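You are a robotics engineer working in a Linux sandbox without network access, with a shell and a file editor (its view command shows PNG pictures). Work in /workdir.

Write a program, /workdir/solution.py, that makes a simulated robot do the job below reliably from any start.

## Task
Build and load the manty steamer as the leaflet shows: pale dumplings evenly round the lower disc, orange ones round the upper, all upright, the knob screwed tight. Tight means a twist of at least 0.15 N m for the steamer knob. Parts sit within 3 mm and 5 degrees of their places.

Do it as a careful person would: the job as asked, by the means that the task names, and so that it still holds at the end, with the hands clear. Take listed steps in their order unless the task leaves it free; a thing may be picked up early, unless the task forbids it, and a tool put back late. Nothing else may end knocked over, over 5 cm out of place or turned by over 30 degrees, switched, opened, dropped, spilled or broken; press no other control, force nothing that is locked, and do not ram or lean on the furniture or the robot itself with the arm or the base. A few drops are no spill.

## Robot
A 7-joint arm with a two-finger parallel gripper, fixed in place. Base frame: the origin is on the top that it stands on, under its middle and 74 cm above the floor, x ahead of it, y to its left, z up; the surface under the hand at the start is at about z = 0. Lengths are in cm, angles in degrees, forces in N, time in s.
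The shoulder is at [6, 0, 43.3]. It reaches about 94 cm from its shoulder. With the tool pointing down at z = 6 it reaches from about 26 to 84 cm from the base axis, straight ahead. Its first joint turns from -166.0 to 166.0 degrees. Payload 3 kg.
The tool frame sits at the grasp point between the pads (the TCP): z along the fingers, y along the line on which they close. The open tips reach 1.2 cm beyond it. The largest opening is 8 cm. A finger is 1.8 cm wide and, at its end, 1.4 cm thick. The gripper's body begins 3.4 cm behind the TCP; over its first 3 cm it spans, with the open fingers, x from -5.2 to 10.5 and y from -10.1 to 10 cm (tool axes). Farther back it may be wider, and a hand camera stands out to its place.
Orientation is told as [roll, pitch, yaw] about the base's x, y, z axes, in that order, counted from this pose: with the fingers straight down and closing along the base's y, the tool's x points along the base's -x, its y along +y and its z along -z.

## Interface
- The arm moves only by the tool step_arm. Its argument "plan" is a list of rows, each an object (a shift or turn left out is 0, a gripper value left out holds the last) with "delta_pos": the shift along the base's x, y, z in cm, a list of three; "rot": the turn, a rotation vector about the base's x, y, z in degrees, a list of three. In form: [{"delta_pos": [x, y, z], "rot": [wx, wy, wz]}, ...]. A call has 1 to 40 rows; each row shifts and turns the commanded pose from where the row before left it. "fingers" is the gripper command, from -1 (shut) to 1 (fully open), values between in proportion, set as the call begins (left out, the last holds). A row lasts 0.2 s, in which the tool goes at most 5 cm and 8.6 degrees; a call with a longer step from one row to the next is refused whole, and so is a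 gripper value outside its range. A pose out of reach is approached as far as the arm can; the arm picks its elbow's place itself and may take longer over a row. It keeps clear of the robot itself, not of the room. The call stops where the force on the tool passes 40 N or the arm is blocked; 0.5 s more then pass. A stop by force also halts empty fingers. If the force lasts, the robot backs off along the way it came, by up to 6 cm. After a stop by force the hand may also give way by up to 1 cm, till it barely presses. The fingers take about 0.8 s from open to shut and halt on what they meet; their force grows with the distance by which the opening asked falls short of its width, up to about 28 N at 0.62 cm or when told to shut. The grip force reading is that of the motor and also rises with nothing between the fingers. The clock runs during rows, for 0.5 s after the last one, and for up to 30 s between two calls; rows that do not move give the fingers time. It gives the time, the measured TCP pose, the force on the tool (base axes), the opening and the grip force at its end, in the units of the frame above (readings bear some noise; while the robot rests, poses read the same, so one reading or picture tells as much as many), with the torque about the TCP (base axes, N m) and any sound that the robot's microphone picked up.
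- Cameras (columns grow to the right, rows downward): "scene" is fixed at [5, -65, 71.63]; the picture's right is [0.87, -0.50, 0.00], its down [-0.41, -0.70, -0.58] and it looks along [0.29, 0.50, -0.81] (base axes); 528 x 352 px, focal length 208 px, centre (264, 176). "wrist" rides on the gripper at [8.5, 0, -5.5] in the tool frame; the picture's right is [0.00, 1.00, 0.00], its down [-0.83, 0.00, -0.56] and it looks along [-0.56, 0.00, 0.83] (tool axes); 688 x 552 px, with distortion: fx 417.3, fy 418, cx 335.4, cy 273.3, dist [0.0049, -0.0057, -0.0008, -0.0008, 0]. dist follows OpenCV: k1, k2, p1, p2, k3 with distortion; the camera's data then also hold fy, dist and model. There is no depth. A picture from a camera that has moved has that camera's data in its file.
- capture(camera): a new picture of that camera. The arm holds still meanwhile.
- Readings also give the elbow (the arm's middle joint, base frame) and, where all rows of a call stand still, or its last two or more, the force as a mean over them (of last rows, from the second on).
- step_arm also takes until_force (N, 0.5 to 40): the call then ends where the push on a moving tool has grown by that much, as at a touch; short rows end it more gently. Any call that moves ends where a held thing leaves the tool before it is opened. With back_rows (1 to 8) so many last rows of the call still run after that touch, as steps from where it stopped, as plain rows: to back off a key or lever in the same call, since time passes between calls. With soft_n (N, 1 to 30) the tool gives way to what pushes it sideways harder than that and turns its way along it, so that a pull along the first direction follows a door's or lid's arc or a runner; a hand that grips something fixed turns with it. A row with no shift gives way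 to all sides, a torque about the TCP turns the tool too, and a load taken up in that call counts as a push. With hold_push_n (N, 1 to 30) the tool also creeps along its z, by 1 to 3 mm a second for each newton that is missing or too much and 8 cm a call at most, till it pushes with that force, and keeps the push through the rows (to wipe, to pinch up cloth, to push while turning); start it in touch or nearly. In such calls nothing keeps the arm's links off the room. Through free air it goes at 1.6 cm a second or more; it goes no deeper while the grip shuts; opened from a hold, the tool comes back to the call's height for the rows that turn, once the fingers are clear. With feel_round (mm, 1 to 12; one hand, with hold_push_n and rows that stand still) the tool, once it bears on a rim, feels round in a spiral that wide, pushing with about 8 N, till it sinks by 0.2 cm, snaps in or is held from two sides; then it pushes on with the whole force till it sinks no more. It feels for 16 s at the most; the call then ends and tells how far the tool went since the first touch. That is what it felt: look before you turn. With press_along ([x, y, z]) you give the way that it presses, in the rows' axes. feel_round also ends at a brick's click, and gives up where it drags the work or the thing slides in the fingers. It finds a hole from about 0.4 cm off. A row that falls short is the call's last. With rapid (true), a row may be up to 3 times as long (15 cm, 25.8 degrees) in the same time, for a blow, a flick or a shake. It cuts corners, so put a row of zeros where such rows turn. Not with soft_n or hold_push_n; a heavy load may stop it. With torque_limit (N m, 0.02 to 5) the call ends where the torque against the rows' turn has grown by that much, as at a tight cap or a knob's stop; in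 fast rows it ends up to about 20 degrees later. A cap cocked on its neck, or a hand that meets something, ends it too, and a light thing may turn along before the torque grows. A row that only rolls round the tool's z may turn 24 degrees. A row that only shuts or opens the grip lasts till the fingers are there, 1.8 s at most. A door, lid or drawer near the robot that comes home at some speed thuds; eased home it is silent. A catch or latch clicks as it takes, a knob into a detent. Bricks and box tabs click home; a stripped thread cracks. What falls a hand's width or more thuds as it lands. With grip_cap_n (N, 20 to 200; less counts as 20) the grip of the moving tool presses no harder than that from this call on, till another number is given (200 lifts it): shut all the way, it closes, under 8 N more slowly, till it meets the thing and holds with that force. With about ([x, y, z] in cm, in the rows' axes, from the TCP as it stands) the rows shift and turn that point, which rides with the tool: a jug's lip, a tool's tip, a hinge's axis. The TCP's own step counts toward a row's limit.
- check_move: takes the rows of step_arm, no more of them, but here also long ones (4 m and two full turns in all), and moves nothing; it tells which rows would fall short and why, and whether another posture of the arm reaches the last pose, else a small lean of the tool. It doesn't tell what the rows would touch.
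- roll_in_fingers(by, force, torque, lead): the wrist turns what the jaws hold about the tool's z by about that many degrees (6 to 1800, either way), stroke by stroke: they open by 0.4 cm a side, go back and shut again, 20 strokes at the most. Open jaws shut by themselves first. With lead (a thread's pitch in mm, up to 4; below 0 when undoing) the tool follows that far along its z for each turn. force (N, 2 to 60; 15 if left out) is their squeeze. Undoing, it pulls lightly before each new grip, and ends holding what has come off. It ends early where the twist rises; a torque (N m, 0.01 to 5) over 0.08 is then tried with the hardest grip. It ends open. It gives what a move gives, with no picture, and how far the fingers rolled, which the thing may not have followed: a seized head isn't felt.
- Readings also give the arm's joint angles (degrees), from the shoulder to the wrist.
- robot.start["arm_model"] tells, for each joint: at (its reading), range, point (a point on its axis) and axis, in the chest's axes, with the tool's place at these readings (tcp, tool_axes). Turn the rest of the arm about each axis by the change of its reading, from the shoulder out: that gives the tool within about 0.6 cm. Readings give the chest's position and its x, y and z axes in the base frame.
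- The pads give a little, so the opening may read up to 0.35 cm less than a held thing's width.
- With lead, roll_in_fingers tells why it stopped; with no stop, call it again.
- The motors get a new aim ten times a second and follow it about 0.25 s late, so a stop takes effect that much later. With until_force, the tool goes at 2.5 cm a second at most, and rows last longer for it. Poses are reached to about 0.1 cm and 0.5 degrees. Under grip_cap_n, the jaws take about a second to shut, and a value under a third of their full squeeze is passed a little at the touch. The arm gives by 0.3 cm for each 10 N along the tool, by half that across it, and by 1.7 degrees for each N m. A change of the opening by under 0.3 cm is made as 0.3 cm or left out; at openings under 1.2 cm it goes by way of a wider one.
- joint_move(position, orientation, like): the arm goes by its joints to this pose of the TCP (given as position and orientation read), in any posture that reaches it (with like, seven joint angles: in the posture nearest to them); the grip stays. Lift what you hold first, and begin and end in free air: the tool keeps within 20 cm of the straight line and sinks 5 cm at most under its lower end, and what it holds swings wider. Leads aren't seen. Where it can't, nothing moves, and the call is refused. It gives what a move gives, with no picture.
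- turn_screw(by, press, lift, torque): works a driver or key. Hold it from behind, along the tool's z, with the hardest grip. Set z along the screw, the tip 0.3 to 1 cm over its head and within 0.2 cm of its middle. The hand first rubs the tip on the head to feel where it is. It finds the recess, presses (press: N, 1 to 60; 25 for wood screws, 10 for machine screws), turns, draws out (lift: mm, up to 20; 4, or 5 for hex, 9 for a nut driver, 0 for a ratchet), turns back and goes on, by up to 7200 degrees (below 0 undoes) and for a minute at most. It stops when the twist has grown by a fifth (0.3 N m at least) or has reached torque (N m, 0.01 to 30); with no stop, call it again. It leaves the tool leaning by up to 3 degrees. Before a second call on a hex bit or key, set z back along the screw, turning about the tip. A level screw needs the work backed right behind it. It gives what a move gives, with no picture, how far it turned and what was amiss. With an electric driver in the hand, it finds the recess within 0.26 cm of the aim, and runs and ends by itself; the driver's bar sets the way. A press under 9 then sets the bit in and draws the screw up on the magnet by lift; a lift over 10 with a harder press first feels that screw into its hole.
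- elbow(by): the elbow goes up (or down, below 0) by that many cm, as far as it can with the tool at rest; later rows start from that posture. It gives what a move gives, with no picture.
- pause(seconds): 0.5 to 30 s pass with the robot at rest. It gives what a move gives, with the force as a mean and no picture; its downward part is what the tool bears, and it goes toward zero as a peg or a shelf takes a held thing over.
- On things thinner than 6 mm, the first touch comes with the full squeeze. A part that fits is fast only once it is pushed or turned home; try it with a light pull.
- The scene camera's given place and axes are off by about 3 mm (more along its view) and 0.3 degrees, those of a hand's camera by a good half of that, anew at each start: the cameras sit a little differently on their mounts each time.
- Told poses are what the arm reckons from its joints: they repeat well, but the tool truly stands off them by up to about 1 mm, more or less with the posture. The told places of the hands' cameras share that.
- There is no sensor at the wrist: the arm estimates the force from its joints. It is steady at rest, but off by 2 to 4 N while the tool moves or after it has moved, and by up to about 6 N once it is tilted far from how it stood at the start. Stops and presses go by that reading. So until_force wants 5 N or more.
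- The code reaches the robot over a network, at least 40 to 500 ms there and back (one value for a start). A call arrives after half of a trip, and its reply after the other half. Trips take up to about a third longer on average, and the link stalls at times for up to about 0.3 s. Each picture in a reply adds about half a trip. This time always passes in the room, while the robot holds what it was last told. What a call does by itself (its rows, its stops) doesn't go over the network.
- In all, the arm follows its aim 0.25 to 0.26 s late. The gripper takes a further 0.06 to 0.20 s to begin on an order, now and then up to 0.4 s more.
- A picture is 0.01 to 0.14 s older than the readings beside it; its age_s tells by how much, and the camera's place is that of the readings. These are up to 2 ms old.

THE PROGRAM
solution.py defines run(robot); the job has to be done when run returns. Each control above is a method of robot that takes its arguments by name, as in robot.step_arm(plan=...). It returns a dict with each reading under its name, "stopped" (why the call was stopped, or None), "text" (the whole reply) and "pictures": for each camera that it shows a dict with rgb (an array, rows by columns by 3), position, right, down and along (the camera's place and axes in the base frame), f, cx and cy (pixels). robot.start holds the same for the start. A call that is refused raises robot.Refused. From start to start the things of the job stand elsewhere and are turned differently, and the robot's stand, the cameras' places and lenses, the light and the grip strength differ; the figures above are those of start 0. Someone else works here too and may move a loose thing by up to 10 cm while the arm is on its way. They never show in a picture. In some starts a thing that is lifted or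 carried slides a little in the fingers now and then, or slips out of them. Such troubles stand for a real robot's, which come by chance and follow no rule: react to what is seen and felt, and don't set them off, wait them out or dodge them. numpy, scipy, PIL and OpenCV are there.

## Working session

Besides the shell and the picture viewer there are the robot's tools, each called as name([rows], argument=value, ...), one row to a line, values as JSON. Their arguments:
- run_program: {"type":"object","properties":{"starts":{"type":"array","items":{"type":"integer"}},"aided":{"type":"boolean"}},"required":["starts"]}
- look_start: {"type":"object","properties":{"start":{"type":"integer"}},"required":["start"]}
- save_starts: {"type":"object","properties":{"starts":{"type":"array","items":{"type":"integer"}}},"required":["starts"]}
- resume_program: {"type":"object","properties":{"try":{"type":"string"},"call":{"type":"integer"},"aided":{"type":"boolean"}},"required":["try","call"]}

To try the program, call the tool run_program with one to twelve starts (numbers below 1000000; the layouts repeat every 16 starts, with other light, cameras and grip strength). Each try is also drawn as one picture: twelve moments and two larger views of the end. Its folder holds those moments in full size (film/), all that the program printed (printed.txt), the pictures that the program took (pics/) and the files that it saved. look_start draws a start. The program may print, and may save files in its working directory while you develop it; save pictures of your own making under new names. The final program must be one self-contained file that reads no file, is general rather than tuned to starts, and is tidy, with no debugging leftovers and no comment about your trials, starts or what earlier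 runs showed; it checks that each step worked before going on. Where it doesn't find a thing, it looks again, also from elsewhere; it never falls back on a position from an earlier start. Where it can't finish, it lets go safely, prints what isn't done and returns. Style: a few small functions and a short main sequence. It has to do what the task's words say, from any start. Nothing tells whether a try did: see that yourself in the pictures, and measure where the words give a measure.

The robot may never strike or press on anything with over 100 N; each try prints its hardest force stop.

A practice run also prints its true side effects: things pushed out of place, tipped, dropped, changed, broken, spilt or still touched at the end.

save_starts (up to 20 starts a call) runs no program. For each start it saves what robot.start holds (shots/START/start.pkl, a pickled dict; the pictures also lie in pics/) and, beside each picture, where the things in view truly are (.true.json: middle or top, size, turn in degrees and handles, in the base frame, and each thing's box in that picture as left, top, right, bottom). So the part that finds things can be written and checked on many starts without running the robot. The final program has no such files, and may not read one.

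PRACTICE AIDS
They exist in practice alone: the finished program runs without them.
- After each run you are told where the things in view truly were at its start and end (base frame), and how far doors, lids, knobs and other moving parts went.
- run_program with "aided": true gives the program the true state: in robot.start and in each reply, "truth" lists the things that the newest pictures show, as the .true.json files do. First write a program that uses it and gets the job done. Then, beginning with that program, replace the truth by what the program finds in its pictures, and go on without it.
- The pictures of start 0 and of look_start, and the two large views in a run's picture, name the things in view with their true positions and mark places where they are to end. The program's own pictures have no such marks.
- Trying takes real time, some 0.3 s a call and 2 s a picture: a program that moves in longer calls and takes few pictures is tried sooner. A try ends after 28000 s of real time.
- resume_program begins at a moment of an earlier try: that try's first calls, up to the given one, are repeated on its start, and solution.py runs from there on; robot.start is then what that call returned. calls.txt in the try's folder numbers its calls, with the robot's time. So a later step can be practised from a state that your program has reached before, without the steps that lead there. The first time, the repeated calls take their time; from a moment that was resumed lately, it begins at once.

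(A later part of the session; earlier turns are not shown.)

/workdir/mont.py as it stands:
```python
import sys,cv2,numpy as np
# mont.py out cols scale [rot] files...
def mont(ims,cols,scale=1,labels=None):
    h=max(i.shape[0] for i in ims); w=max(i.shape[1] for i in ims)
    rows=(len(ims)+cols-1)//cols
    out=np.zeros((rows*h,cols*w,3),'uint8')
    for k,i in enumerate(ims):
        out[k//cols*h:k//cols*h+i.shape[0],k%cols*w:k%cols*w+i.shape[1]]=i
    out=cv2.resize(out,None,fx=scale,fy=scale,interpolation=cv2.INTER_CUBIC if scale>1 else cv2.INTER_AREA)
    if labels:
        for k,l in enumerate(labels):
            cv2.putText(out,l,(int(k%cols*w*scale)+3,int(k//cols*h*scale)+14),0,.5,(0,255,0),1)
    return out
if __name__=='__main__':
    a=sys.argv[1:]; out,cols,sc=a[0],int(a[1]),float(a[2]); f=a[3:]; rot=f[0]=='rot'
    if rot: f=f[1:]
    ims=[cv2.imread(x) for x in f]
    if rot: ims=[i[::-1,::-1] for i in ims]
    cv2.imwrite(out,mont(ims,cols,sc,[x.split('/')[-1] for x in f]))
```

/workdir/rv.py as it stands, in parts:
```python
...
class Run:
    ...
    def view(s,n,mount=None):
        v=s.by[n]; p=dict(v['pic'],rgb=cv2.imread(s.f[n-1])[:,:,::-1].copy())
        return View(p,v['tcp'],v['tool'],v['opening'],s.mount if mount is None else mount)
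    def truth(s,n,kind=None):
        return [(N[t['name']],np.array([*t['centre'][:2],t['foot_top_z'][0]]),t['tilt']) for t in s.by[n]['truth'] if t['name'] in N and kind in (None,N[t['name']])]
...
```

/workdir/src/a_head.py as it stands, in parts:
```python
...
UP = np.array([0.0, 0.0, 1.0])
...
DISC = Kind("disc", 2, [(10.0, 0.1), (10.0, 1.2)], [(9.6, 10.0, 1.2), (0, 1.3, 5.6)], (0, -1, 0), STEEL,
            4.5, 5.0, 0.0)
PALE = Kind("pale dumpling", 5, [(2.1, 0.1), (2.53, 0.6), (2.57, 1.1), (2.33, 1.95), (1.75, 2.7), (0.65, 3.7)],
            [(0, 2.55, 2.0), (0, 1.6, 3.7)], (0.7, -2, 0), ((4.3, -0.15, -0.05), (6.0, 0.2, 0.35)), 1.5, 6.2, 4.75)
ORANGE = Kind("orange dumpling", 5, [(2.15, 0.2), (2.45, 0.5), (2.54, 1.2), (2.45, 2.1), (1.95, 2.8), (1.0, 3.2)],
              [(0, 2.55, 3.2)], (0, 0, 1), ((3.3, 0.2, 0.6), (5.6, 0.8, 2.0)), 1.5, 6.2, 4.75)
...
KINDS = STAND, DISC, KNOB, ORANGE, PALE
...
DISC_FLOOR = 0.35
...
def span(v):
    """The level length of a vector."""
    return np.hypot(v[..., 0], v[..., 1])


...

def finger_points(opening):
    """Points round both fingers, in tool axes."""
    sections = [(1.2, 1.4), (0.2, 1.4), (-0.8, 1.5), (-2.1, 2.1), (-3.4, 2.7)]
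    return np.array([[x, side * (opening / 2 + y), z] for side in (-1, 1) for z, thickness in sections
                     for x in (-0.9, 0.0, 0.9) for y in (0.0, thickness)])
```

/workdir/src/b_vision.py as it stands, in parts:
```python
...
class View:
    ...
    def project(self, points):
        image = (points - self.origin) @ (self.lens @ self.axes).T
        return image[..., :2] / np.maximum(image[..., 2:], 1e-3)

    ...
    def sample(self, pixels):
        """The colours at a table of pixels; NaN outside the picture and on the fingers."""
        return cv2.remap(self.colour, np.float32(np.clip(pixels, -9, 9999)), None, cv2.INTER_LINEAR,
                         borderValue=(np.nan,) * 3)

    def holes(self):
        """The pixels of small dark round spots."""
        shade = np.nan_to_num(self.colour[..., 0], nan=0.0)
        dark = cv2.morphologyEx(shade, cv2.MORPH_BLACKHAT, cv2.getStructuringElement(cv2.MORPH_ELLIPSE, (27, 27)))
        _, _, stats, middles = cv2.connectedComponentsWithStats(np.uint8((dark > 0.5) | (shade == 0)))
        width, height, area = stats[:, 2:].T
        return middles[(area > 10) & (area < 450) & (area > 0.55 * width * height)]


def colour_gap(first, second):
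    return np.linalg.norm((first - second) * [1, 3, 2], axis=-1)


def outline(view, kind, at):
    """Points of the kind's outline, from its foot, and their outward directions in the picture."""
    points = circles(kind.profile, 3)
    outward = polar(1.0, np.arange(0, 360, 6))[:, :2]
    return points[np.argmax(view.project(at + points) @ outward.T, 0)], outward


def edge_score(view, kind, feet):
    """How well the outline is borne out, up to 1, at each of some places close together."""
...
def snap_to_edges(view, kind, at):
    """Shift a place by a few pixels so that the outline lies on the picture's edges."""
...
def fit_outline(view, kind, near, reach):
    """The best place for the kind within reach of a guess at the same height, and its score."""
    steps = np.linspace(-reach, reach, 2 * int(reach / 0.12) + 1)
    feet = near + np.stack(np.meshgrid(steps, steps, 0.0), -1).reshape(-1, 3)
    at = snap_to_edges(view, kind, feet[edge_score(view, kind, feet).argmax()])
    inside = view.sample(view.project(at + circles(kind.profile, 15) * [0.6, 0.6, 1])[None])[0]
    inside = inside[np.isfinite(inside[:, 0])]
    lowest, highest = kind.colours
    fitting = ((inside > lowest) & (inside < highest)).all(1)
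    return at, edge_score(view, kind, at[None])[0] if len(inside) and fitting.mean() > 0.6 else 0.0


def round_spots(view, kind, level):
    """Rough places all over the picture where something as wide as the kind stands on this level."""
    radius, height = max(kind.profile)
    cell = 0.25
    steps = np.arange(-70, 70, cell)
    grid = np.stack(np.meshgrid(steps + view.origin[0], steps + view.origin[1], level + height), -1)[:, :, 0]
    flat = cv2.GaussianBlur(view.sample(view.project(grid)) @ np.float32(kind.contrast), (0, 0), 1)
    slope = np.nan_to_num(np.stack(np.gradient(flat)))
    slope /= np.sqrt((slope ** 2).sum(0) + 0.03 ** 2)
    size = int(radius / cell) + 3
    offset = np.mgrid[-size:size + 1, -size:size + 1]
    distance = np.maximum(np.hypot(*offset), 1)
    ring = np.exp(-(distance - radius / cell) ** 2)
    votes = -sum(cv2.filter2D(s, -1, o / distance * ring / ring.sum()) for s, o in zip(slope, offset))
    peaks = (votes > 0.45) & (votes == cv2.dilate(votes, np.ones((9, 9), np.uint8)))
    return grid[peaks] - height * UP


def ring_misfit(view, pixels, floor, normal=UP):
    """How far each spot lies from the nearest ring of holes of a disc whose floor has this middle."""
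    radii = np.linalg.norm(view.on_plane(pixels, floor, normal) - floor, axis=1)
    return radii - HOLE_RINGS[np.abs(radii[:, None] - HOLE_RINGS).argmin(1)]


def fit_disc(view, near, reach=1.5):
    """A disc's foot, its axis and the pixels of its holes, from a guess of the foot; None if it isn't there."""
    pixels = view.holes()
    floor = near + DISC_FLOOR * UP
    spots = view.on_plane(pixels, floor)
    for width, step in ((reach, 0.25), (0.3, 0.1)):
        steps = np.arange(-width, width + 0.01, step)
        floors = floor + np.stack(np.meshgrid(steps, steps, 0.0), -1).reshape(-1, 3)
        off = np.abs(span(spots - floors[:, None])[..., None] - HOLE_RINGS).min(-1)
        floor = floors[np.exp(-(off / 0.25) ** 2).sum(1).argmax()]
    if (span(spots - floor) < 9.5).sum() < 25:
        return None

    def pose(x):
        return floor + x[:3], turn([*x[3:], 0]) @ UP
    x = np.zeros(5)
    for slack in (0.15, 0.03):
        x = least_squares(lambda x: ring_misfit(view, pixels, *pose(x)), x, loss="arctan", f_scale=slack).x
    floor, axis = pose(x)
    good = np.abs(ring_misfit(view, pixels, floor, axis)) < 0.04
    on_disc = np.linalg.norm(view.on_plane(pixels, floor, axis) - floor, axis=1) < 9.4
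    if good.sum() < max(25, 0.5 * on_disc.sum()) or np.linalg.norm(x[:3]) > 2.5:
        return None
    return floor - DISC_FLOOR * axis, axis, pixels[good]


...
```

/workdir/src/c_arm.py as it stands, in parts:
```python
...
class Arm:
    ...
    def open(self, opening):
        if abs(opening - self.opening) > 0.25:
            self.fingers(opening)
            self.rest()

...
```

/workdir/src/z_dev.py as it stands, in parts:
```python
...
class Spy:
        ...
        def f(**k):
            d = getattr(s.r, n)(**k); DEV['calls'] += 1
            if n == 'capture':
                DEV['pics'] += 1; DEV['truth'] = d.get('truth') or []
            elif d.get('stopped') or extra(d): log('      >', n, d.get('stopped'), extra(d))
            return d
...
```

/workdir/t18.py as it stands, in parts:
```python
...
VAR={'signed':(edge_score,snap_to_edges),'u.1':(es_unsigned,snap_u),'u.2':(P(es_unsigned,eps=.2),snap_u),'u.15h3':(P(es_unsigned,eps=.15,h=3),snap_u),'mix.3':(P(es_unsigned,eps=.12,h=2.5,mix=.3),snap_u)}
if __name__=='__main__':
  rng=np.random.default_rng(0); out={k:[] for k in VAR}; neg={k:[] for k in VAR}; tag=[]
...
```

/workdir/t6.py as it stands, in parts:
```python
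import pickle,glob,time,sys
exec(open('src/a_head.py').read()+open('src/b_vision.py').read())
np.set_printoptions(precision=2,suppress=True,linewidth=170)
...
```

```bash
cd /workdir && grep -v "^$" runs/018_start14/printed.txt | grep -v "seen \|jaw\|closed\|carried" | cut -c1-330
```

```text
[24/12] found stand [0.96]
[24/12] found disc [0.97, 0.96]
[24/12] found knob [0.91, 0.91]
[24/12] found orange dumpling [0.86, 0.84, 0.83, 0.83, 0.81, 0.8, 0.8, 0.79]
[24/12] found pale dumpling [0.86, 0.86, 0.86, 0.86, 0.85, 0.8, 0.8, 0.8]
[39/16] calib [-0.15  0.09 -0.01 -0.15  0.01  0.05 -0.15  0.24] 0.012
[39/16] route disc [21.55 33.47  0.  ] [50.89 24.9   2.2 ] t56 h-15 s-45 l16 0.0
[58/20] in hand [0.03 0.   0.64] [-0.  0.  1.] [ 51.   25.2  15.9   0.  -63. ]
[59/20]       > step_arm stopped in row 12: the force on the tool changed by as much as was asked; the commanded pose now lies on the row's line, as far along as the tool got []
[59/20]    down [-0.01  0.08 11.11] F [-1.5, -3.1, -0.7] M [0.03, -0.34, -0.14] w 2.56 g 43.0 [  5  32   9 120  55  63  31]
[60/20]    felt [-0.02  0.02  3.16] F [-0.9, -4.6, 0.6] M [0.03, -0.29, -0.11] w 2.56 g 43.0 [  5  43   9 115  56  59  26]
[61/20]    down [-0.01  0.02  0.08] F [-2.4, -3.6, 5.2] M [-0.03, -0.27, -0.15] w 2.56 g 42.9 [  5  48   9 112  56  58  24]
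[65/21] route pale dumpling [33.75  7.01  1.2 ] [48.38 19.6   2.55] t-20 h158 s-90 l6 0.0
[74/23] CHEAT
[74/23] CHEAT
[92/25]    off [ 0.08 -0.09  0.  ]
[92/25] route pale dumpling [29.92 14.12  1.2 ] [44.88 25.95  2.55] t-10 h-52 s45 l6 0.0
[99/27] CHEAT
[99/27] CHEAT
[101/27]       > step_arm stopped in row 1: the held thing left the tool; the commanded pose is now the measured one []
[114/29]    off [0.08 0.02 0.  ]
[114/29] route pale dumpling [21.22 14.97  1.2 ] [55.57 20.87  2.55] t-30 h-150 s-68 l6 0.0
[125/31]       > step_arm stopped in row 1: the held thing left the tool; the commanded pose is now the measured one []
[139/33]    off [-0.01 -0.02  0.  ]
[139/33] route pale dumpling [24.99  7.    1.2 ] [49.74 31.29  2.55] t-30 h-172 s30 l16 0.0
[146/35] CHEAT
[146/35] CHEAT
[151/35]       > step_arm stopped in row 1: the held thing left the tool; the commanded pose is now the measured one []
[164/37]    off [0.12 0.13 0.  ]
[164/37] route pale dumpling [16.27  8.22  1.2 ] [56.36 28.02  2.55] t44 h15 s-0 l16 0.8
[171/39] CHEAT
[171/39] CHEAT
[175/39]       > step_arm stopped in row 1: the held thing left the tool; the commanded pose is now the measured one []
[188/41]    off [-0.15  0.06  0.  ]
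[194/42] RING pale dumpling [0.14 0.13 0.04 0.02 0.19] [6.06 6.08 6.21 6.22 6.08] [-0.6  -0.7   0.15 -0.24  1.21]
[194/42] route pale dumpling [56.24 28.2   2.55] [56.41 28.12  2.55] t-10 h-150 s-0 l6 0.0
[207/44]       > step_arm stopped in row 1: the held thing left the tool; the commanded pose is now the measured one []
[220/46]    off [0.15 0.09 0.  ]
[226/47] RING pale dumpling [0.15 0.14 0.05 0.01 0.13] [6.05 6.07 6.21 6.21 6.33] [-0.39 -0.43  0.43 -0.01  0.1 ]
[226/47] route disc [80.48 34.19  0.  ] [50.96 25.08  7.8 ] t50 h-105 s53 l16 0.0
[246/51] in hand [ 0.06 -0.1   0.74] [-0.  0.  1.] [ 51.   25.1   2.2   0.  -63. ]
[250/52] in hand [-0.01  0.04  0.06] [0.01 0.   1.  ] [ 51.   25.1   2.2   0.  -63. ]
[251/52]    down [-0.03  0.04  0.07] F [-1.3, -4.3, 2.5] M [0.22, -0.47, -0.32] w 2.53 g 42.9 [ -2  41  19 116  40  54  34]
[255/53] route orange dumpling [72.3  6.6  1.2] [56.38 28.2   8.15] t10 h38 s-8 l10 0.0
[267/55]       > step_arm stopped in row 1: the held thing left the tool; the commanded pose is now the measured one []
[281/57]    off [0.02 0.01 0.  ]
[281/57] route orange dumpling [75.08 14.21  1.2 ] [49.76 31.29  8.15] t0 h0 s105 l10 0.0
[295/59]       > step_arm stopped in row 1: the held thing left the tool; the commanded pose is now the measured one []
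[306/61]    off [0.01 0.04 0.  ]
[306/61] route orange dumpling [80.63  8.16  1.2 ] [55.43 20.87  8.15] t10 h-105 s60 l10 0.0
[318/63]       > step_arm stopped in row 1: the held thing left the tool; the commanded pose is now the measured one []
[331/65]    off [0.06 0.04 0.  ]
[331/65] route orange dumpling [83.52 15.99  1.2 ] [44.8  25.98  8.15] t10 h150 s30 l10 0.0
[342/67]       > step_arm stopped in row 1: the held thing left the tool; the commanded pose is now the measured one []
[355/69]    off [0.06 0.03 0.  ]
[355/69] route orange dumpling [89.08 10.16  1.2 ] [48.36 19.47  8.15] t30 h172 s-285 l10 0.0
[366/71]       > step_arm stopped in row 1: the held thing left the tool; the commanded pose is now the measured one []
[380/73]    off [0.04 0.06 0.  ]
[386/74] RING orange dumpling [0.32 0.03 0.12 0.1  0.11] [6.52 6.18 6.18 6.13 6.09] [ 0.19  0.19  1.07 -0.61 -0.18]
[386/74] route orange dumpling [49.67 31.59  8.15] [49.75 31.28  8.15] t10 h98 s0 l10 0.0
Setback: the disc is not where it was
[403/77] SETBACK the disc is not where it was
[404/78]      holding 0.476 [ 49.8  31.4  10.2   0.  -93. ]
[439/91] found knob [(0.9, 61.0, 8.7, 0.0), (0.9, 61.0, 8.7, 0.0), (0.9, 61.0, 8.7, 0.0)]
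[439/91] found orange dumpling [(0.9, 48.3, 19.8, 8.1), (0.9, 48.3, 19.7, 8.1), (0.89, 44.8, 26.0, 8.1), (0.88, 44.7, 26.0, 8.1), (0.88, 49.7, 31.4, 8.1), (0.86, 49.5, 31.3, 8.1), (0.86, 49.6, 31.3, 8.1)]
[439/91] route orange dumpling [49.71 31.45  8.15] [49.75 31.25  8.15] t10 h98 s-0 l10 0.0
[452/93]       > step_arm stopped in row 1: the held thing left the tool; the commanded pose is now the measured one []
Setback: the disc is not where it was
[457/94] SETBACK the disc is not where it was
[458/95]      holding 0.458 [ 49.7  31.5  10.1   0.  -93. ]
[493/108] found knob [(0.9, 60.7, 8.5, 1.2), (0.89, 61.0, 8.7, 0.0), (0.89, 61.0, 8.7, 0.0)]
[493/108] found orange dumpling [(0.89, 48.3, 19.8, 8.1), (0.89, 48.3, 19.8, 8.1), (0.89, 56.4, 28.2, 8.1), (0.88, 49.5, 31.3, 8.1), (0.86, 56.5, 28.4, 8.1), (0.86, 44.8, 26.0, 8.1), (0.86, 44.8, 26.0, 8.1)]
[493/108] route orange dumpling [49.52 31.26  8.15] [49.77 31.26  8.15] t10 h98 s-0 l10 0.0
[505/110]       > step_arm stopped in row 1: the held thing left the tool; the commanded pose is now the measured one []
Setback: the disc is not where it was
[511/111] SETBACK the disc is not where it was
[512/112]      holding 0.499 [ 49.8  31.3  10.2   0.  -93. ]
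Not done: the orange dumplings, the knob
```

View /workdir/runs/018_start6/film.png

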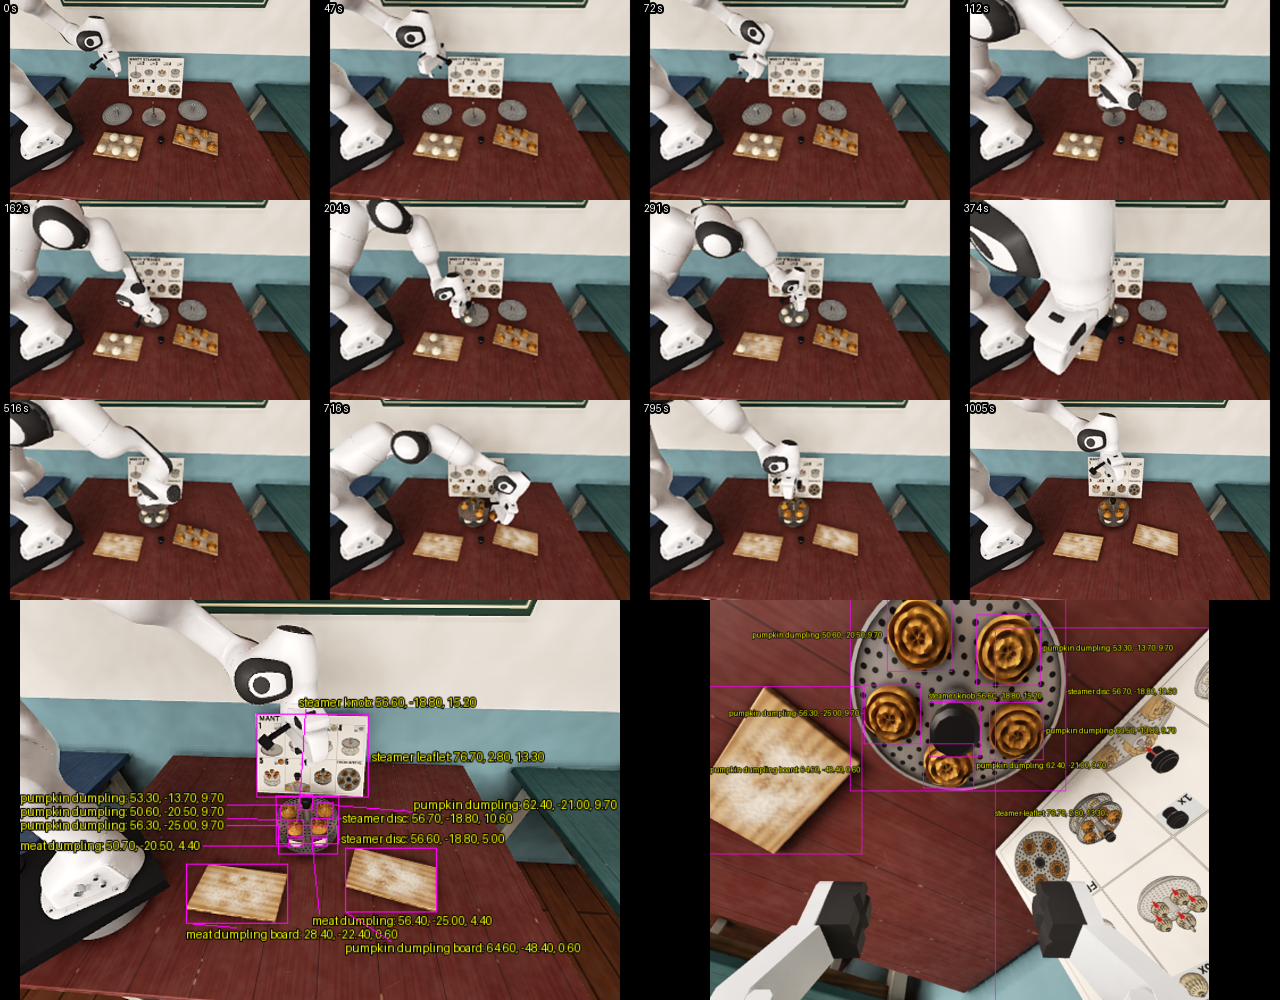

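```bash
cd /workdir && grep -B1 "CHEAT" runs/018_start*/printed.txt | grep seen | cut -c1-160; sed -n '/^\[281\/57\] route/,/SETBACK/p' runs/018_start14/printed.txt | grep seen | cut -c1-130; cat > t22.py <<'EOF'
from rv import *
ims=[]
for a in sys.argv[1:]:
    d,ns=a.split(':'); R=Run('runs/'+d)
    for n in map(int,ns.split(',')):
        v=R.view(n); im=cv2.undistort(v.picture['rgb'],v.lens,np.array(v.picture['dist']))[:,:,::-1].copy()
        im[np.isnan(v.colour[...,0])]//=2
        for k,p,_ in R.truth(n):
            if np.linalg.norm(p-R.by[n]['tcp'])<13 and (p-v.origin)@v.axes[2]>3:
                for u in v.project(p+outline(v,k,p)[0]): cv2.circle(im,tuple(np.int32(u.round())),2,(0,255,0),-1)
        cv2.putText(im,f'{d} {n}',(5,25),0,.9,(255,255,0),2); ims.append(im)
cv2.imwrite('v/c.png',mont(ims,min(3,len(ims)) if len(ims)!=4 else 2,.7))
for n in R.by:
    pass
EOF
python3 t22.py 018_start14:23,27,35,39,77,74 018_start6:60,79,92
```

```text
runs/018_start14/printed.txt-[74/23]   seen pale dumpling 0.42 [33.75  6.87  1.2 ] err [-0.05 -0.03  0.  ] [ 0. 95.]
runs/018_start14/printed.txt-[99/27]   seen pale dumpling 0.371 [30.26 14.01  1.2 ] err [ 0.16 -0.09  0.  ] [   0. -165.]
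runs/018_start14/printed.txt-[146/35]   seen pale dumpling 0.33 [25.08  7.29  1.2 ] err [-0.02 -0.01  0.  ] [ 0. 45.]
runs/018_start14/printed.txt-[171/39]   seen pale dumpling 0.419 [16.54  8.26  1.2 ] err [-0.06  0.06  0.  ] [ 0. -5.]
runs/018_start6/printed.txt-[251/60]   seen pale dumpling 0.366 [ 50.74 -20.42   2.55] err [-0.06 -0.12  0.05] [ 0. -9.]
runs/018_start6/printed.txt-[445/92]   seen orange dumpling 0.0 [ 56.51 -24.54   8.15] err [0.21 0.36 0.05] [ 0. 67.]
[285/58]   seen orange dumpling 0.827 [75.08 14.52  1.2 ] err [-0.02 -0.08  0.  ] [  0. 162.]
[288/59]   seen orange dumpling 0.595 [75.04 14.54  1.2 ] err [-0.06 -0.06  0.  ] [  0. 162.]
[298/60]   seen disc 1.0 [50.89 25.14  7.86] err [-0.01 -0.06  0.06] [ 0. 48.]
[306/61]   seen disc 1.0 [50.91 25.12  7.86] err [ 0.01 -0.08  0.06] [ 0. 48.]
[306/61]   seen orange dumpling 0.824 [49.76 31.25  8.15] err [ 0.06 -0.05  0.05] [  0. -92.]
[310/62]   seen orange dumpling 0.828 [80.77  8.27  1.2 ] err [-0.03 -0.03  0.  ] [ 0. 62.]
[313/63]   seen orange dumpling 0.71 [80.81  8.27  1.2 ] err [ 0.01 -0.03  0.  ] [ 0. 62.]
[323/64]   seen disc 1.0 [50.98 25.18  7.85] err [ 0.08 -0.02  0.05] [ 0. 48.]
[331/65]   seen disc 1.0 [50.96 25.2   7.85] err [-0.04  0.1   5.65] [  0. -63.]
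[331/65]   seen orange dumpling 0.833 [55.54 20.99  8.15] err [-0.06 -0.01  0.05] [  0. 121.]
[335/66]   seen orange dumpling 0.846 [83.68 16.18  1.2 ] err [ 0.08 -0.02  0.  ] [   0. -148.]
[338/67]   seen orange dumpling 0.802 [83.65 16.14  1.2 ] err [ 0.05 -0.06  0.  ] [   0. -148.]
[348/68]   seen disc 1.0 [50.94 25.07  7.86] err [ 0.04 -0.13  0.06] [ 0. 48.]
[355/69]   seen disc 1.0 [51.   25.08  7.87] err [ 0.   -0.02  5.67] [  0. -63.]
[355/69]   seen orange dumpling 0.817 [44.91 25.89  8.15] err [ 0.11 -0.01  0.05] [   0. -118.]
[359/70]   seen orange dumpling 0.856 [89.24 10.23  1.2 ] err [ 0.04 -0.07  0.  ] [  0. 112.]
[362/71]   seen orange dumpling 0.671 [89.27 10.25  1.2 ] err [ 0.07 -0.05  0.  ] [  0. 112.]
[373/72]   seen disc 1.0 [51.01 25.2   7.89] err [0.01 0.1  5.69] [  0. -63.]
[380/73]   seen disc 1.0 [51.03 25.2   7.85] err [0.03 0.1  5.65] [  0. -63.]
[380/73]   seen orange dumpling 0.875 [48.42 19.65  8.15] err [0.02 0.05 0.05] [   0. -174.]
[386/74]   seen disc 1.0 [50.91 25.19  7.81] err [-0.09  0.09  5.61] [  0. -63.]
[386/74]   seen orange dumpling 0.809 [49.67 31.59  8.15] err [-0.03  0.29  0.05] [  0. -92.]
[386/74]   seen orange dumpling 0.881 [56.32 28.18  8.15] err [-0.08 -0.02  0.05] [0. 4.]
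[386/74]   seen orange dumpling 0.916 [55.5  21.03  8.15] err [-0.1   0.03  0.05] [  0. 121.]
[386/74]   seen orange dumpling 0.908 [44.84 26.02  8.15] err [0.04 0.12 0.05] [   0. -118.]
[386/74]   seen orange dumpling 0.886 [48.3  19.68  8.15] err [-0.1   0.08  0.05] [   0. -174.]
[392/75]   seen orange dumpling 0.857 [49.7  31.26  8.15] err [-0.   -0.04  0.05] [  0. -92.]
[395/76]   seen orange dumpling 0.545 [49.74 31.17  8.15] err [ 0.04 -0.13  0.05] [  0. -92.]
[403/77]   seen disc 0.0 None err None [ 0. 48.]
```

View /workdir/v/c.png

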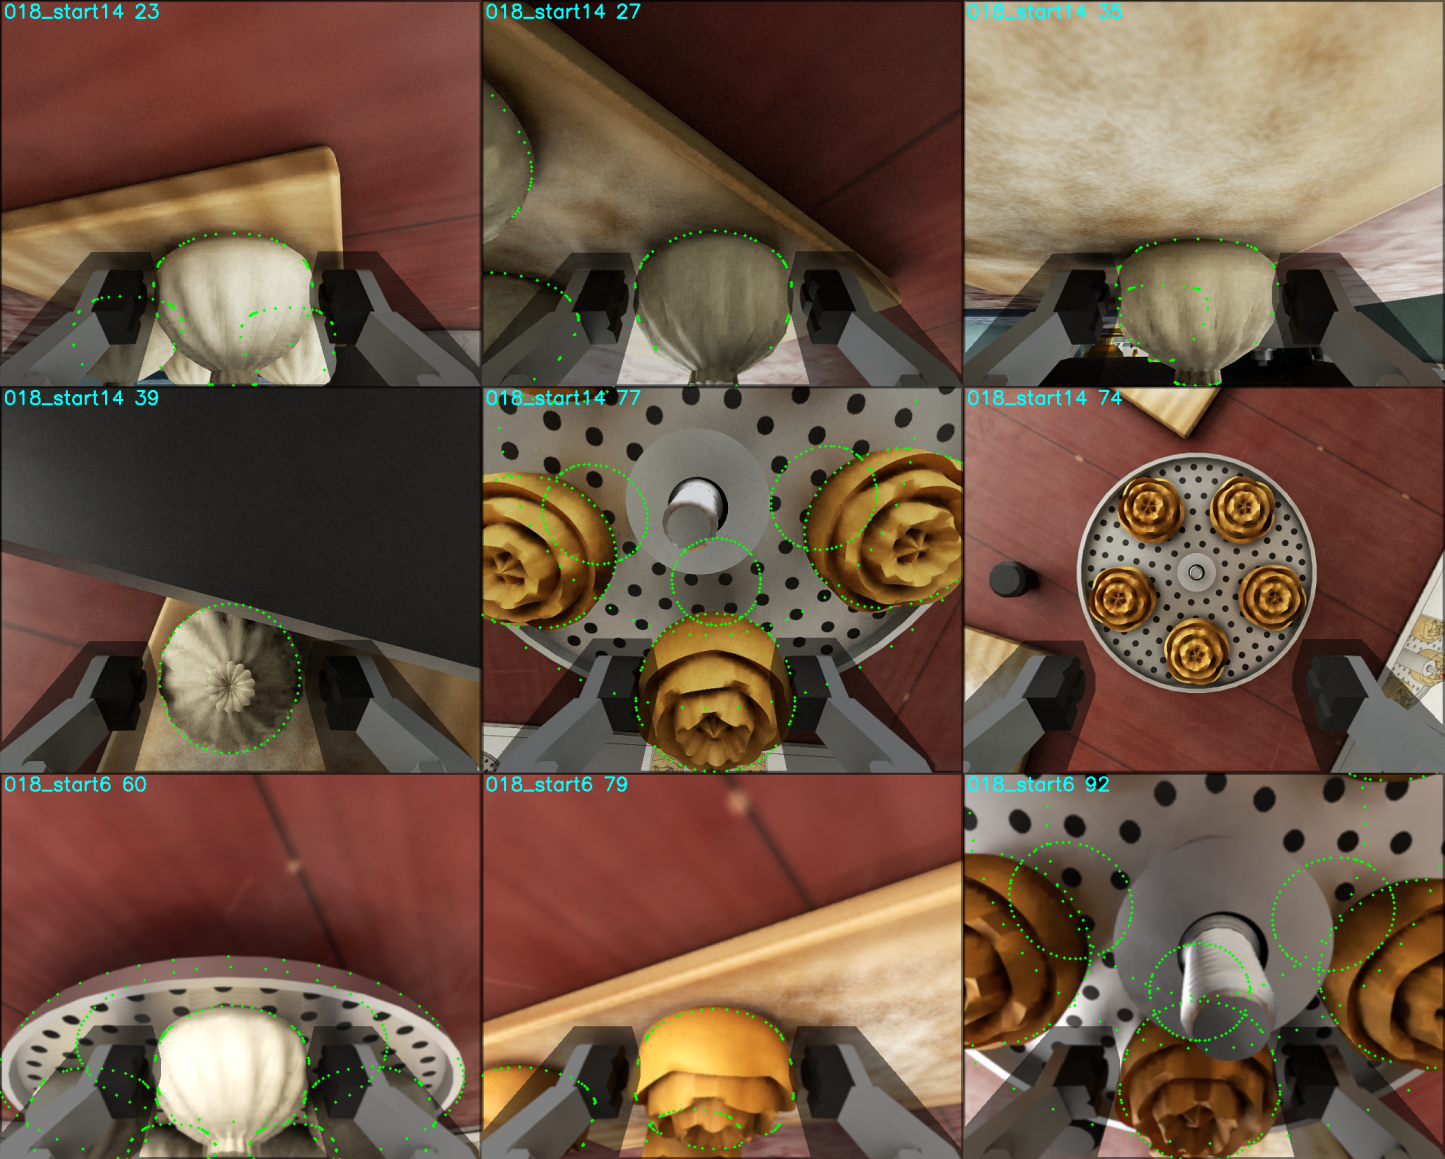

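```bash
cd /workdir && grep -v "^$" runs/018_start6/printed.txt | head -75 | tail -62| grep -v "seen disc" | cut -c1-230
```

```text
[65/21] in hand [ 0.04  0.05 -0.07] [0. 0. 1.] [  56.7  -18.7   15.3    0.  -104. ]
[69/22] in hand [-0.02  0.02  0.03] [0. 0. 1.] [  56.7  -18.7   15.4    0.  -104. ]
[71/22]    down [-0.03 -0.07  0.  ] F [-0.3, -0.2, -3.4] M [0.02, -0.22, 0.02] w 2.55 g 44.4 [-40  51   5 105  54  63  26]
[75/23] route pale dumpling [ 31.41 -31.18   1.2 ] [ 50.57 -20.46   2.55] t-10 h75 s-60 l6 0.0
[81/24]   seen pale dumpling 0.867 [ 31.41 -31.19   1.2 ] err [-0.09  0.01  0.  ] [ 0. 51.]
[84/25]   seen pale dumpling 0.697 [ 31.41 -31.14   1.2 ] err [-0.09  0.06  0.  ] [ 0. 51.]
[88/25]       > step_arm stopped in row 1: the held thing left the tool; the commanded pose is now the measured one []
[91/25]      jaw (4.66, 1.6) (4.66, 1.5) (4.66, 1.0)
[91/25]    closed F [-1.4, -0.5, -0.1] M [0.11, -0.05, -0.08] w 4.66 g 1.5 [ -65   39   10  142    6    5 -137]
[93/25]    carried F [0.0, 0.1, -2.3] M [0.12, -0.1, -0.06] w 4.66 g 1.6 [-30  36   9 135  36   1 -75]
[102/27]   seen pale dumpling 0.79 [ 50.72 -20.37   2.55] err [-0.08 -0.07  0.05] [ 0. -9.]
[102/27]    off [0.09 0.1  0.  ]
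[102/27] route pale dumpling [ 33.88 -23.31   1.2 ] [ 53.2  -13.64   2.55] t-10 h-98 s38 l6 0.0
[106/28]   seen pale dumpling 0.568 [ 33.89 -23.44   1.2 ] err [-0.11 -0.04  0.  ] [  0. 151.]
[109/29]   seen pale dumpling 0.617 [ 33.86 -23.45   1.2 ] err [-0.14 -0.05  0.  ] [  0. 151.]
[113/29]       > step_arm stopped in row 1: the held thing left the tool; the commanded pose is now the measured one []
[116/29]      jaw (4.7, 1.6) (4.7, 1.1) (4.7, 1.4)
[116/29]    closed F [-1.5, 0.5, 1.1] M [0.29, -0.2, -0.14] w 4.7 g 1.7 [-22  41  -8 152  11 -17  57]
[118/29]    carried F [-0.3, 0.3, 0.2] M [0.3, -0.02, -0.01] w 4.7 g 1.1 [  1  36 -13 137   7   0  43]
[127/31]   seen pale dumpling 0.803 [ 53.14 -13.82   2.55] err [-0.06 -0.12  0.05] [   0. -172.]
[127/31]    off [-0.05 -0.08  0.  ]
[127/31] route pale dumpling [ 25.45 -24.7    1.2 ] [ 56.32 -25.12   2.55] t-10 h105 s-15 l6 0.0
[131/32]   seen pale dumpling 0.844 [ 25.52 -24.73   1.2 ] err [-0.08  0.07  0.  ] [0. 1.]
[134/33]   seen pale dumpling 0.627 [ 25.55 -24.74   1.2 ] err [-0.05  0.06  0.  ] [0. 1.]
[139/33]       > step_arm stopped in row 1: the held thing left the tool; the commanded pose is now the measured one []
[141/33]      jaw (4.77, 1.4) (4.74, 0.6) (4.74, 0.9)
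[141/33]    closed F [0.8, -0.5, 0.3] M [0.16, 0.08, -0.14] w 4.74 g 0.8 [ -61   36    5  154   -4   -1 -157]
[143/33]    carried F [0.1, -0.9, -0.7] M [0.25, -0.26, -0.01] w 4.74 g 0.5 [ -37   42    9  116    4   27 -124]
[152/35]   seen pale dumpling 0.817 [ 56.18 -25.01   2.55] err [-0.12 -0.01  0.05] [  0. -15.]
[152/35]    off [-0.06 -0.03  0.  ]
[152/35] route pale dumpling [ 28.22 -16.61   1.2 ] [ 60.4  -13.94   2.55] t10 h-52 s38 l16 0.4
[156/36]   seen pale dumpling 0.793 [ 28.28 -16.74   1.2 ] err [-0.12  0.06  0.  ] [  0. 101.]
[159/37]   seen pale dumpling 0.749 [ 28.3  -16.75   1.2 ] err [-0.1   0.05  0.  ] [  0. 101.]
[160/37]       > step_arm stopped in row 1: the held thing left the tool; the commanded pose is now the measured one []
[163/37]      jaw (4.7, 1.3) (4.7, 1.7) (4.7, 1.8)
[163/37]    closed F [-0.4, -1.2, -0.3] M [0.22, -0.23, -0.08] w 4.7 g 1.0 [-42  35   3 160   0  -5  12]
[165/37]    carried F [-1.0, 0.8, -1.8] M [0.08, -0.06, 0.01] w 4.7 g 1.0 [-33  30  19 115 -14  45   9]
[174/39]   seen pale dumpling 0.791 [ 60.35 -14.15   2.55] err [-0.05 -0.05  0.05] [  0. 138.]
[174/39]    off [-0.09 -0.09  0.  ]
[174/39] route pale dumpling [ 19.95 -18.02   1.2 ] [ 62.37 -21.09   2.55] t-20 h135 s22 l6 0.0
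[178/40]   seen pale dumpling 0.168 [ 20.62 -19.47   1.2 ] err [-6.98 -0.97  0.  ] [  0. -36.]
Setback: the pale dumpling is not where it was
[178/40] SETBACK the pale dumpling is not where it was
[210/53] found disc [(0.96, 81.1, -32.6, 0.0), (0.76, 57.2, -17.9, 0.0), (0.74, 56.9, -17.9, 0.0)]
[210/53] found knob [(0.93, 47.9, -36.0, 0.0), (0.93, 47.9, -36.0, 0.0)]
[210/53] found orange dumpling [(0.88, 65.4, -42.7, 1.2), (0.88, 61.4, -50.0, 1.2), (0.88, 61.4, -50.0, 1.2), (0.88, 57.0, -42.6, 1.2), (0.87, 57.0, -42.6, 1.2), (0.87, 57.0, -42.6, 1.2), (0.86, 57.0, -42.6, 1.2)]
[210/53] found pale dumpling [(0.9, 53.0, -13.7, 2.5), (0.9, 60.3, -14.1, 2.5), (0.9, 60.3, -14.1, 2.5), (0.9, 60.3, -14.1, 2.5), (0.89, 60.3, -14.1, 2.5), (0.89, 60.3, -14.1, 2.5), (0.89, 60.3, -14.1, 2.5)]
[210/53] route pale dumpling [ 27.56 -18.23   1.2 ] [ 62.33 -21.05   2.55] t-10 h150 s7 l6 0.0
[215/54]   seen pale dumpling 0.688 [ 27.52 -18.46   1.2 ] err [-0.08  0.04  0.  ] [  0. -36.]
[218/55]   seen pale dumpling 0.603 [ 27.5  -18.43   1.2 ] err [-0.1   0.07  0.  ] [  0. -36.]
[225/55]      jaw (4.66, 1.4) (4.66, 1.3) (4.66, 1.4)
[225/55]    closed F [-2.0, 1.0, -1.6] M [-0.08, -0.29, -0.08] w 4.66 g 1.1 [ -37   36   -8  157  -30   -5 -164]
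```

```bash
cd /workdir && cat > t23.py <<'EOF'
from rv import *
import re
def looks(dirs):
    for d in dirs:
        R=Run(d); cache={}
        for l in open(d+'/printed.txt'):
            m=re.match(r'\[\d+/(\d+)\]\s+seen (.*?) (-?[\d.]+) (None|\[.*?\]) err',l)
            if not m: continue
            n=int(m[1]); k=[k for k in KINDS if k.name==m[2]][0]
            if n not in cache: cache={n:R.view(n)}
            v=cache[n]; tr=R.truth(n,k)
            if not tr: continue
            if m[4]=='None': p=max(tr,key=lambda t:t[1][2]-span(t[1]-v.origin)/20)[1]
            else:
                at=np.array(m[4][1:-1].split(),float); p=min(tr,key=lambda t:np.linalg.norm(t[1]-at))[1]
                if np.linalg.norm(p-at)>2.5: continue
            if k in (PALE,ORANGE) and p[2]>2: p=p+[0,0,.05]
            yield d,n,v,k,p,R
if __name__=='__main__':
  K=[k for k in KINDS if k.name.startswith(sys.argv[1])][0]
  C=[c for c in looks(sys.argv[2:]) if c[3] is K]
  for w in ([1,3,2],[.3,1,2],[0,0,1.5],[.15,.5,1],[.5,3,3],[.3,3,3],[1,1,1],[1,0,0]):
    colour_gap=lambda a,b: np.linalg.norm((a-b)*w,axis=-1)
    import rv; rv.colour_gap=colour_gap
    rng=np.random.default_rng(0); o=[]
    for d,n,v,k,p,R in C:
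        a,s=fit_outline(v,k,p+[*rng.uniform(-.7,.7,2),0],1.5)
        o.append((s,*(a-p)[:2],np.linalg.norm(v.origin-p),int(d.split('start')[1])))
    o=np.array(o)
    for s in set(o[:,4]): o[o[:,4]==s,1:3]-=np.median(o[o[:,4]==s,1:3],0)
    e=span(o[:,1:3]); m=o[:,3]>13
    print(w,m.sum(),'score',np.percentile(o[m,0],[0,5,50]),'err',np.percentile(e[m],[50,90,100]),[(C[i][0][5:],C[i][1],round(float(e[i]),2),round(float(o[i,0]),2)) for i in np.argsort(-e*m)[:3]])
EOF
python3 t23.py orange runs/018_start*; python3 t23.py pale runs/018_start* runs/017_start6
```

```text
[1, 3, 2] 40 score [0.8  0.81 0.89] err [0.07 0.14 0.19] [('018_start14', 74, 0.19, 0.88), ('018_start14', 74, 0.17, 0.9), ('018_start14', 74, 0.16, 0.92)]
[0.3, 1, 2] 40 score [0.74 0.77 0.9 ] err [0.07 0.12 0.19] [('018_start14', 74, 0.19, 0.91), ('018_start14', 74, 0.16, 0.91), ('018_start6', 95, 0.12, 0.91)]
[0, 0, 1.5] 40 score [0.7  0.72 0.88] err [0.06 0.11 0.18] [('018_start14', 74, 0.18, 0.9), ('018_start14', 74, 0.16, 0.9), ('018_start14', 74, 0.13, 0.91)]
[0.15, 0.5, 1] 40 score [0.69 0.72 0.85] err [0.06 0.11 0.19] [('018_start14', 74, 0.19, 0.89), ('018_start14', 74, 0.16, 0.87), ('018_start14', 69, 0.12, 0.72)]
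[0.5, 3, 3] 40 score [0.78 0.8  0.91] err [0.07 0.13 0.2 ] [('018_start14', 74, 0.2, 0.91), ('018_start14', 74, 0.16, 0.92), ('018_start6', 82, 0.15, 0.91)]
[0.3, 3, 3] 40 score [0.77 0.79 0.91] err [0.07 0.12 0.2 ] [('018_start14', 74, 0.2, 0.91), ('018_start14', 74, 0.16, 0.92), ('018_start14', 74, 0.13, 0.92)]
[1, 1, 1] 40 score [0.75 0.79 0.84] err [0.07 0.15 0.23] [('018_start6', 90, 0.23, 0.83), ('018_start14', 74, 0.2, 0.83), ('018_start14', 74, 0.15, 0.86)]
[1, 0, 0] 40 score [0.46 0.51 0.63] err [0.18 0.41 0.6 ] [('018_start6', 73, 0.6, 0.63), ('018_start6', 95, 0.55, 0.63), ('018_start6', 90, 0.47, 0.55)]
[1, 3, 2] 53 score [0.56 0.63 0.81] err [0.05 0.09 0.11] [('018_start6', 31, 0.11, 0.8), ('018_start14', 30, 0.11, 0.86), ('018_start14', 38, 0.11, 0.74)]
[0.3, 1, 2] 53 score [0.41 0.47 0.7 ] err [0.05 0.09 0.13] [('017_start6', 45, 0.13, 0.7), ('018_start14', 38, 0.11, 0.65), ('017_start6', 46, 0.1, 0.76)]
[0, 0, 1.5] 53 score [0.18 0.21 0.36] err [0.07 0.11 0.14] [('017_start6', 45, 0.14, 0.44), ('018_start6', 32, 0.13, 0.37), ('018_start14', 46, 0.12, 0.37)]
[0.15, 0.5, 1] 53 score [0.24 0.28 0.49] err [0.06 0.1  0.14] [('017_start6', 45, 0.14, 0.44), ('017_start6', 42, 0.13, 0.45), ('018_start14', 38, 0.13, 0.5)]
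[0.5, 3, 3] 53 score [0.55 0.61 0.79] err [0.06 0.09 0.12] [('017_start6', 45, 0.12, 0.81), ('018_start14', 38, 0.11, 0.73), ('017_start6', 46, 0.1, 0.84)]
[0.3, 3, 3] 53 score [0.54 0.59 0.73] err [0.06 0.09 0.14] [('017_start6', 45, 0.14, 0.77), ('018_start14', 38, 0.11, 0.7), ('018_start14', 30, 0.1, 0.8)]
[1, 1, 1] 53 score [0.46 0.56 0.78] err [0.05 0.1  0.12] [('018_start6', 31, 0.12, 0.79), ('018_start14', 38, 0.12, 0.69), ('018_start14', 30, 0.11, 0.83)]
[1, 0, 0] 53 score [0.42 0.54 0.75] err [0.05 0.1  0.12] [('018_start6', 31, 0.12, 0.78), ('018_start14', 38, 0.11, 0.65), ('018_start14', 30, 0.1, 0.81)]
```

```bash
cd /workdir && cp src/b_vision.py /tmp/b_old.py && python3 - <<'EOF'
def sub(p,a,b,n=1):
    s=open(p).read(); assert s.count(a)>=1,(p,a); open(p,'w').write(s.replace(a,b))
p='src/b_vision.py'; s=open(p).read()
a=s.index('    def holes(self):'); b=s.index('def colour_gap')
s=s[:a]+'''    def from_above(self, middle, reach, cell):
        """A level square of points round this middle, and the colours that they show in."""
        points = level_grid(middle, reach, cell)
        return points, self.sample(self.project(points))


'''+s[b:]
a=s.index('def round_spots'); b=s.index('    slope = np.nan_to_num')
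s=s[:a]+'''def round_spots(view, kind, level):
    """Rough places all over the picture where something as wide as the kind stands on this level."""
    (radius, height), cell = max(kind.profile), 0.25
    grid, colours = view.from_above(np.r_[view.origin[:2], level + height], 70, cell)
    flat = cv2.GaussianBlur(colours @ np.float32(kind.contrast), (0, 0), 1)
'''+s[b:]
s=s.replace('''def ring_misfit(''','''def holes(view, floor, reach):
    """The pixels of dark spots as large as a disc's holes, on a level floor within reach of this point."""
    cell = 0.05
    points, colours = view.from_above(floor, reach, cell)
    shade = np.nan_to_num(colours[..., 0], nan=0.0)
    dark = cv2.morphologyEx(shade, cv2.MORPH_BLACKHAT, cv2.getStructuringElement(cv2.MORPH_ELLIPSE, (19, 19)))
    _, _, stats, middles = cv2.connectedComponentsWithStats(np.uint8((dark > 0.5) | (shade == 0)))
    width, height, area = stats[:, 2:].T
    middles = middles[(area > 25) & (area < 170) & (area > 0.55 * width * height)]
    return view.project(points[0, 0] + cell * np.c_[middles, np.zeros(len(middles))])


def ring_misfit(''')
s=s.replace('''    pixels = view.holes()
    floor = near + DISC_FLOOR * UP
''','''    floor = near + DISC_FLOOR * UP
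    pixels = holes(view, floor, reach + 10)
''')
s=s.replace('''        steps = np.arange(-width, width + 0.01, step)
        floors = floor + np.stack(np.meshgrid(steps, steps, 0.0), -1).reshape(-1, 3)
''','''        floors = level_grid(floor, width, step).reshape(-1, 3)
''')
s=s.replace('''    steps = np.linspace(-reach, reach, 2 * int(reach / 0.12) + 1)
    feet = near + np.stack(np.meshgrid(steps, steps, 0.0), -1).reshape(-1, 3)
    at = snap_to_edges(view, kind, feet[edge_score(view, kind, feet).argmax()])
''','''    for width, step in ((reach, 0.12), (0.45, 0.05)):
        feet = level_grid(near, width, step).reshape(-1, 3)
        near = feet[edge_score(view, kind, feet).argmax()]
    at = snap_to_edges(view, kind, near)
''')
open(p,'w').write(s)
sub('src/a_head.py','''def finger_points(''','''def level_grid(middle, reach, step):
    steps = step * np.arange(-int(reach / step), int(reach / step) + 1)
    return middle + np.stack(np.meshgrid(steps, steps, 0.0), -1)[:, :, 0]


def finger_points(''')
EOF
cat > t24.py <<'EOF'
from t23 import *
import rv
old={}; exec(open('src/a_head.py').read()+open('/tmp/b_old.py').read(),old)
for d,n,v,k,p,R in looks(sys.argv[1:]):
    if k is not DISC: continue
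    g=p+[.3,-.4,0]; f=fit_disc(v,g); v.holes=lambda: old['View'].holes(v); o=old['fit_disc'](v,g)
    print(d[5:],n,'tilt',round(np.degrees(np.arcsin(v.tool[2,0]))),'new',None if f is None else (f[0]-p,round(span(f[1]),3),len(f[2])),'old',None if o is None else (o[0]-p,round(span(o[1]),3),len(o[2])))
EOF
python3 t24.py runs/018_start14 | sed 's/array//g; s/np.float64//g' | cut -c13-
```

```text
18 tilt 56 new (([0.01, 0.02, 0.06]), (0.002), 125) old (([0.01, 0.02, 0.06]), (0.003), 125)
19 tilt 56 new (([ 0.02, -0.  ,  0.06]), (0.002), 73) old (([ 0.03, -0.  ,  0.06]), (0.001), 74)
21 tilt 56 new (([-0.  ,  0.03,  0.07]), (0.003), 117) old (([0.  , 0.02, 0.07]), (0.005), 120)
24 tilt -20 new (([ 0.02, -0.01,  0.13]), (0.001), 77) old (([ 0.02, -0.01,  0.13]), (0.001), 78)
25 tilt -20 new (([0.04, 0.  , 0.08]), (0.001), 123) old (([ 0.04, -0.  ,  0.08]), (0.001), 122)
28 tilt -10 new (([ 0.05, -0.1 ,  0.04]), (0.006), 53) old (([ 0.05, -0.1 ,  0.04]), (0.007), 54)
29 tilt -10 new (([ 0.03, -0.1 ,  0.05]), (0.003), 93) old (([ 0.04, -0.1 ,  0.04]), (0.003), 89)
32 tilt -30 new (([-0.06, -0.  ,  0.08]), (0.002), 89) old (([-0.06, -0.  ,  0.08]), (0.002), 89)
33 tilt -30 new (([-0.08,  0.  ,  0.03]), (0.001), 70) old (([-0.08,  0.  ,  0.04]), (0.002), 71)
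36 tilt -30 new (([-0.05, -0.12,  0.01]), (0.004), 51) old (([-0.06, -0.12,  0.  ]), (0.002), 43)
37 tilt -30 new (([-0.06, -0.09,  0.03]), (0.002), 54) old (([-0.06, -0.09,  0.03]), (0.002), 51)
40 tilt 44 new (([-0.03,  0.03, -0.01]), (0.006), 51) old (([-0.03,  0.03, -0.  ]), (0.005), 33)
41 tilt 44 new (([-0.08,  0.07,  0.06]), (0.003), 62) old (([-0.07,  0.07,  0.06]), (0.004), 56)
42 tilt 34 new (([-0.02,  0.04,  0.03]), (0.003), 79) old (([-0.02,  0.03,  0.03]), (0.002), 61)
45 tilt -10 new (([-0.05, -0.03,  0.  ]), (0.009), 45) old (([-0.05, -0.03,  0.  ]), (0.009), 45)
46 tilt -10 new (([-0.05, -0.03, -0.  ]), (0.004), 45) old (([-0.04, -0.03, -0.01]), (0.005), 40)
47 tilt 34 new (([-0.02,  0.02,  0.  ]), (0.005), 81) old (([-0.02,  0.01,  0.01]), (0.004), 63)
48 tilt 50 new (([-0.01,  0.07, -0.  ]), (0.005), 76) old (([-0.01,  0.07,  0.  ]), (0.003), 63)
49 tilt 50 new (([0.08, 0.08, 0.05]), (0.004), 134) old (([0.08, 0.07, 0.05]), (0.006), 134)
50 tilt 50 new (([0.04, 0.04, 0.04]), (0.002), 74) old (([0.04, 0.04, 0.04]), (0.003), 74)
53 tilt 50 new (([0.05, 0.02, 0.08]), (0.002), 128) old (([0.04, 0.02, 0.08]), (0.003), 134)
56 tilt 10 new (([ 0.01, -0.04,  0.07]), (0.003), 65) old (([ 0.  , -0.04,  0.07]), (0.004), 56)
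57 tilt 10 new (([0.02, 0.  , 0.06]), (0.004), 81) old (([ 0.02, -0.  ,  0.06]), (0.002), 83)
60 tilt 0 new (([-0.  , -0.08,  0.08]), (0.006), 37) old (([-0.01, -0.06,  0.06]), (0.005), 26)
61 tilt 0 new (([ 0.01, -0.07,  0.05]), (0.005), 59) old (([ 0.01, -0.08,  0.06]), (0.004), 60)
64 tilt 10 new (([ 0.08, -0.02,  0.06]), (0.004), 51) old (([ 0.08, -0.02,  0.05]), (0.003), 40)
65 tilt 10 new (([ 0.06, -0.  ,  0.05]), (0.003), 64) old (([ 0.06, -0.  ,  0.05]), (0.002), 61)
68 tilt 10 new (([ 0.04, -0.13,  0.06]), (0.006), 49) old (([ 0.04, -0.13,  0.06]), (0.005), 38)
69 tilt 10 new (([ 0.1 , -0.12,  0.06]), (0.004), 68) old (([ 0.1 , -0.12,  0.07]), (0.003), 66)
72 tilt 30 new (([ 0.11, -0.  ,  0.09]), (0.001), 47) old (([0.11, 0.  , 0.09]), (0.001), 49)
73 tilt 30 new (([ 0.13, -0.  ,  0.04]), (0.003), 56) old (([ 0.13, -0.  ,  0.05]), (0.002), 56)
74 tilt 34 new (([ 0.01, -0.01,  0.01]), (0.005), 86) old (([ 0.01, -0.01,  0.01]), (0.003), 69)
77 tilt 10 new (([ 0.03, -0.08,  0.08]), (0.002), 37) old None
79 tilt 34 new (([ 0.01, -0.04, -0.01]), (0.006), 88) old (([ 0.01, -0.04, -0.01]), (0.002), 66)
94 tilt 10 new (([-0.  , -0.09,  0.08]), (0.003), 36) old None
96 tilt 34 new (([ 0.03, -0.03,  0.  ]), (0.005), 90) old (([ 0.03, -0.03,  0.  ]), (0.001), 66)
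111 tilt 10 new (([ 0.03, -0.08,  0.09]), (0.003), 34) old None
```

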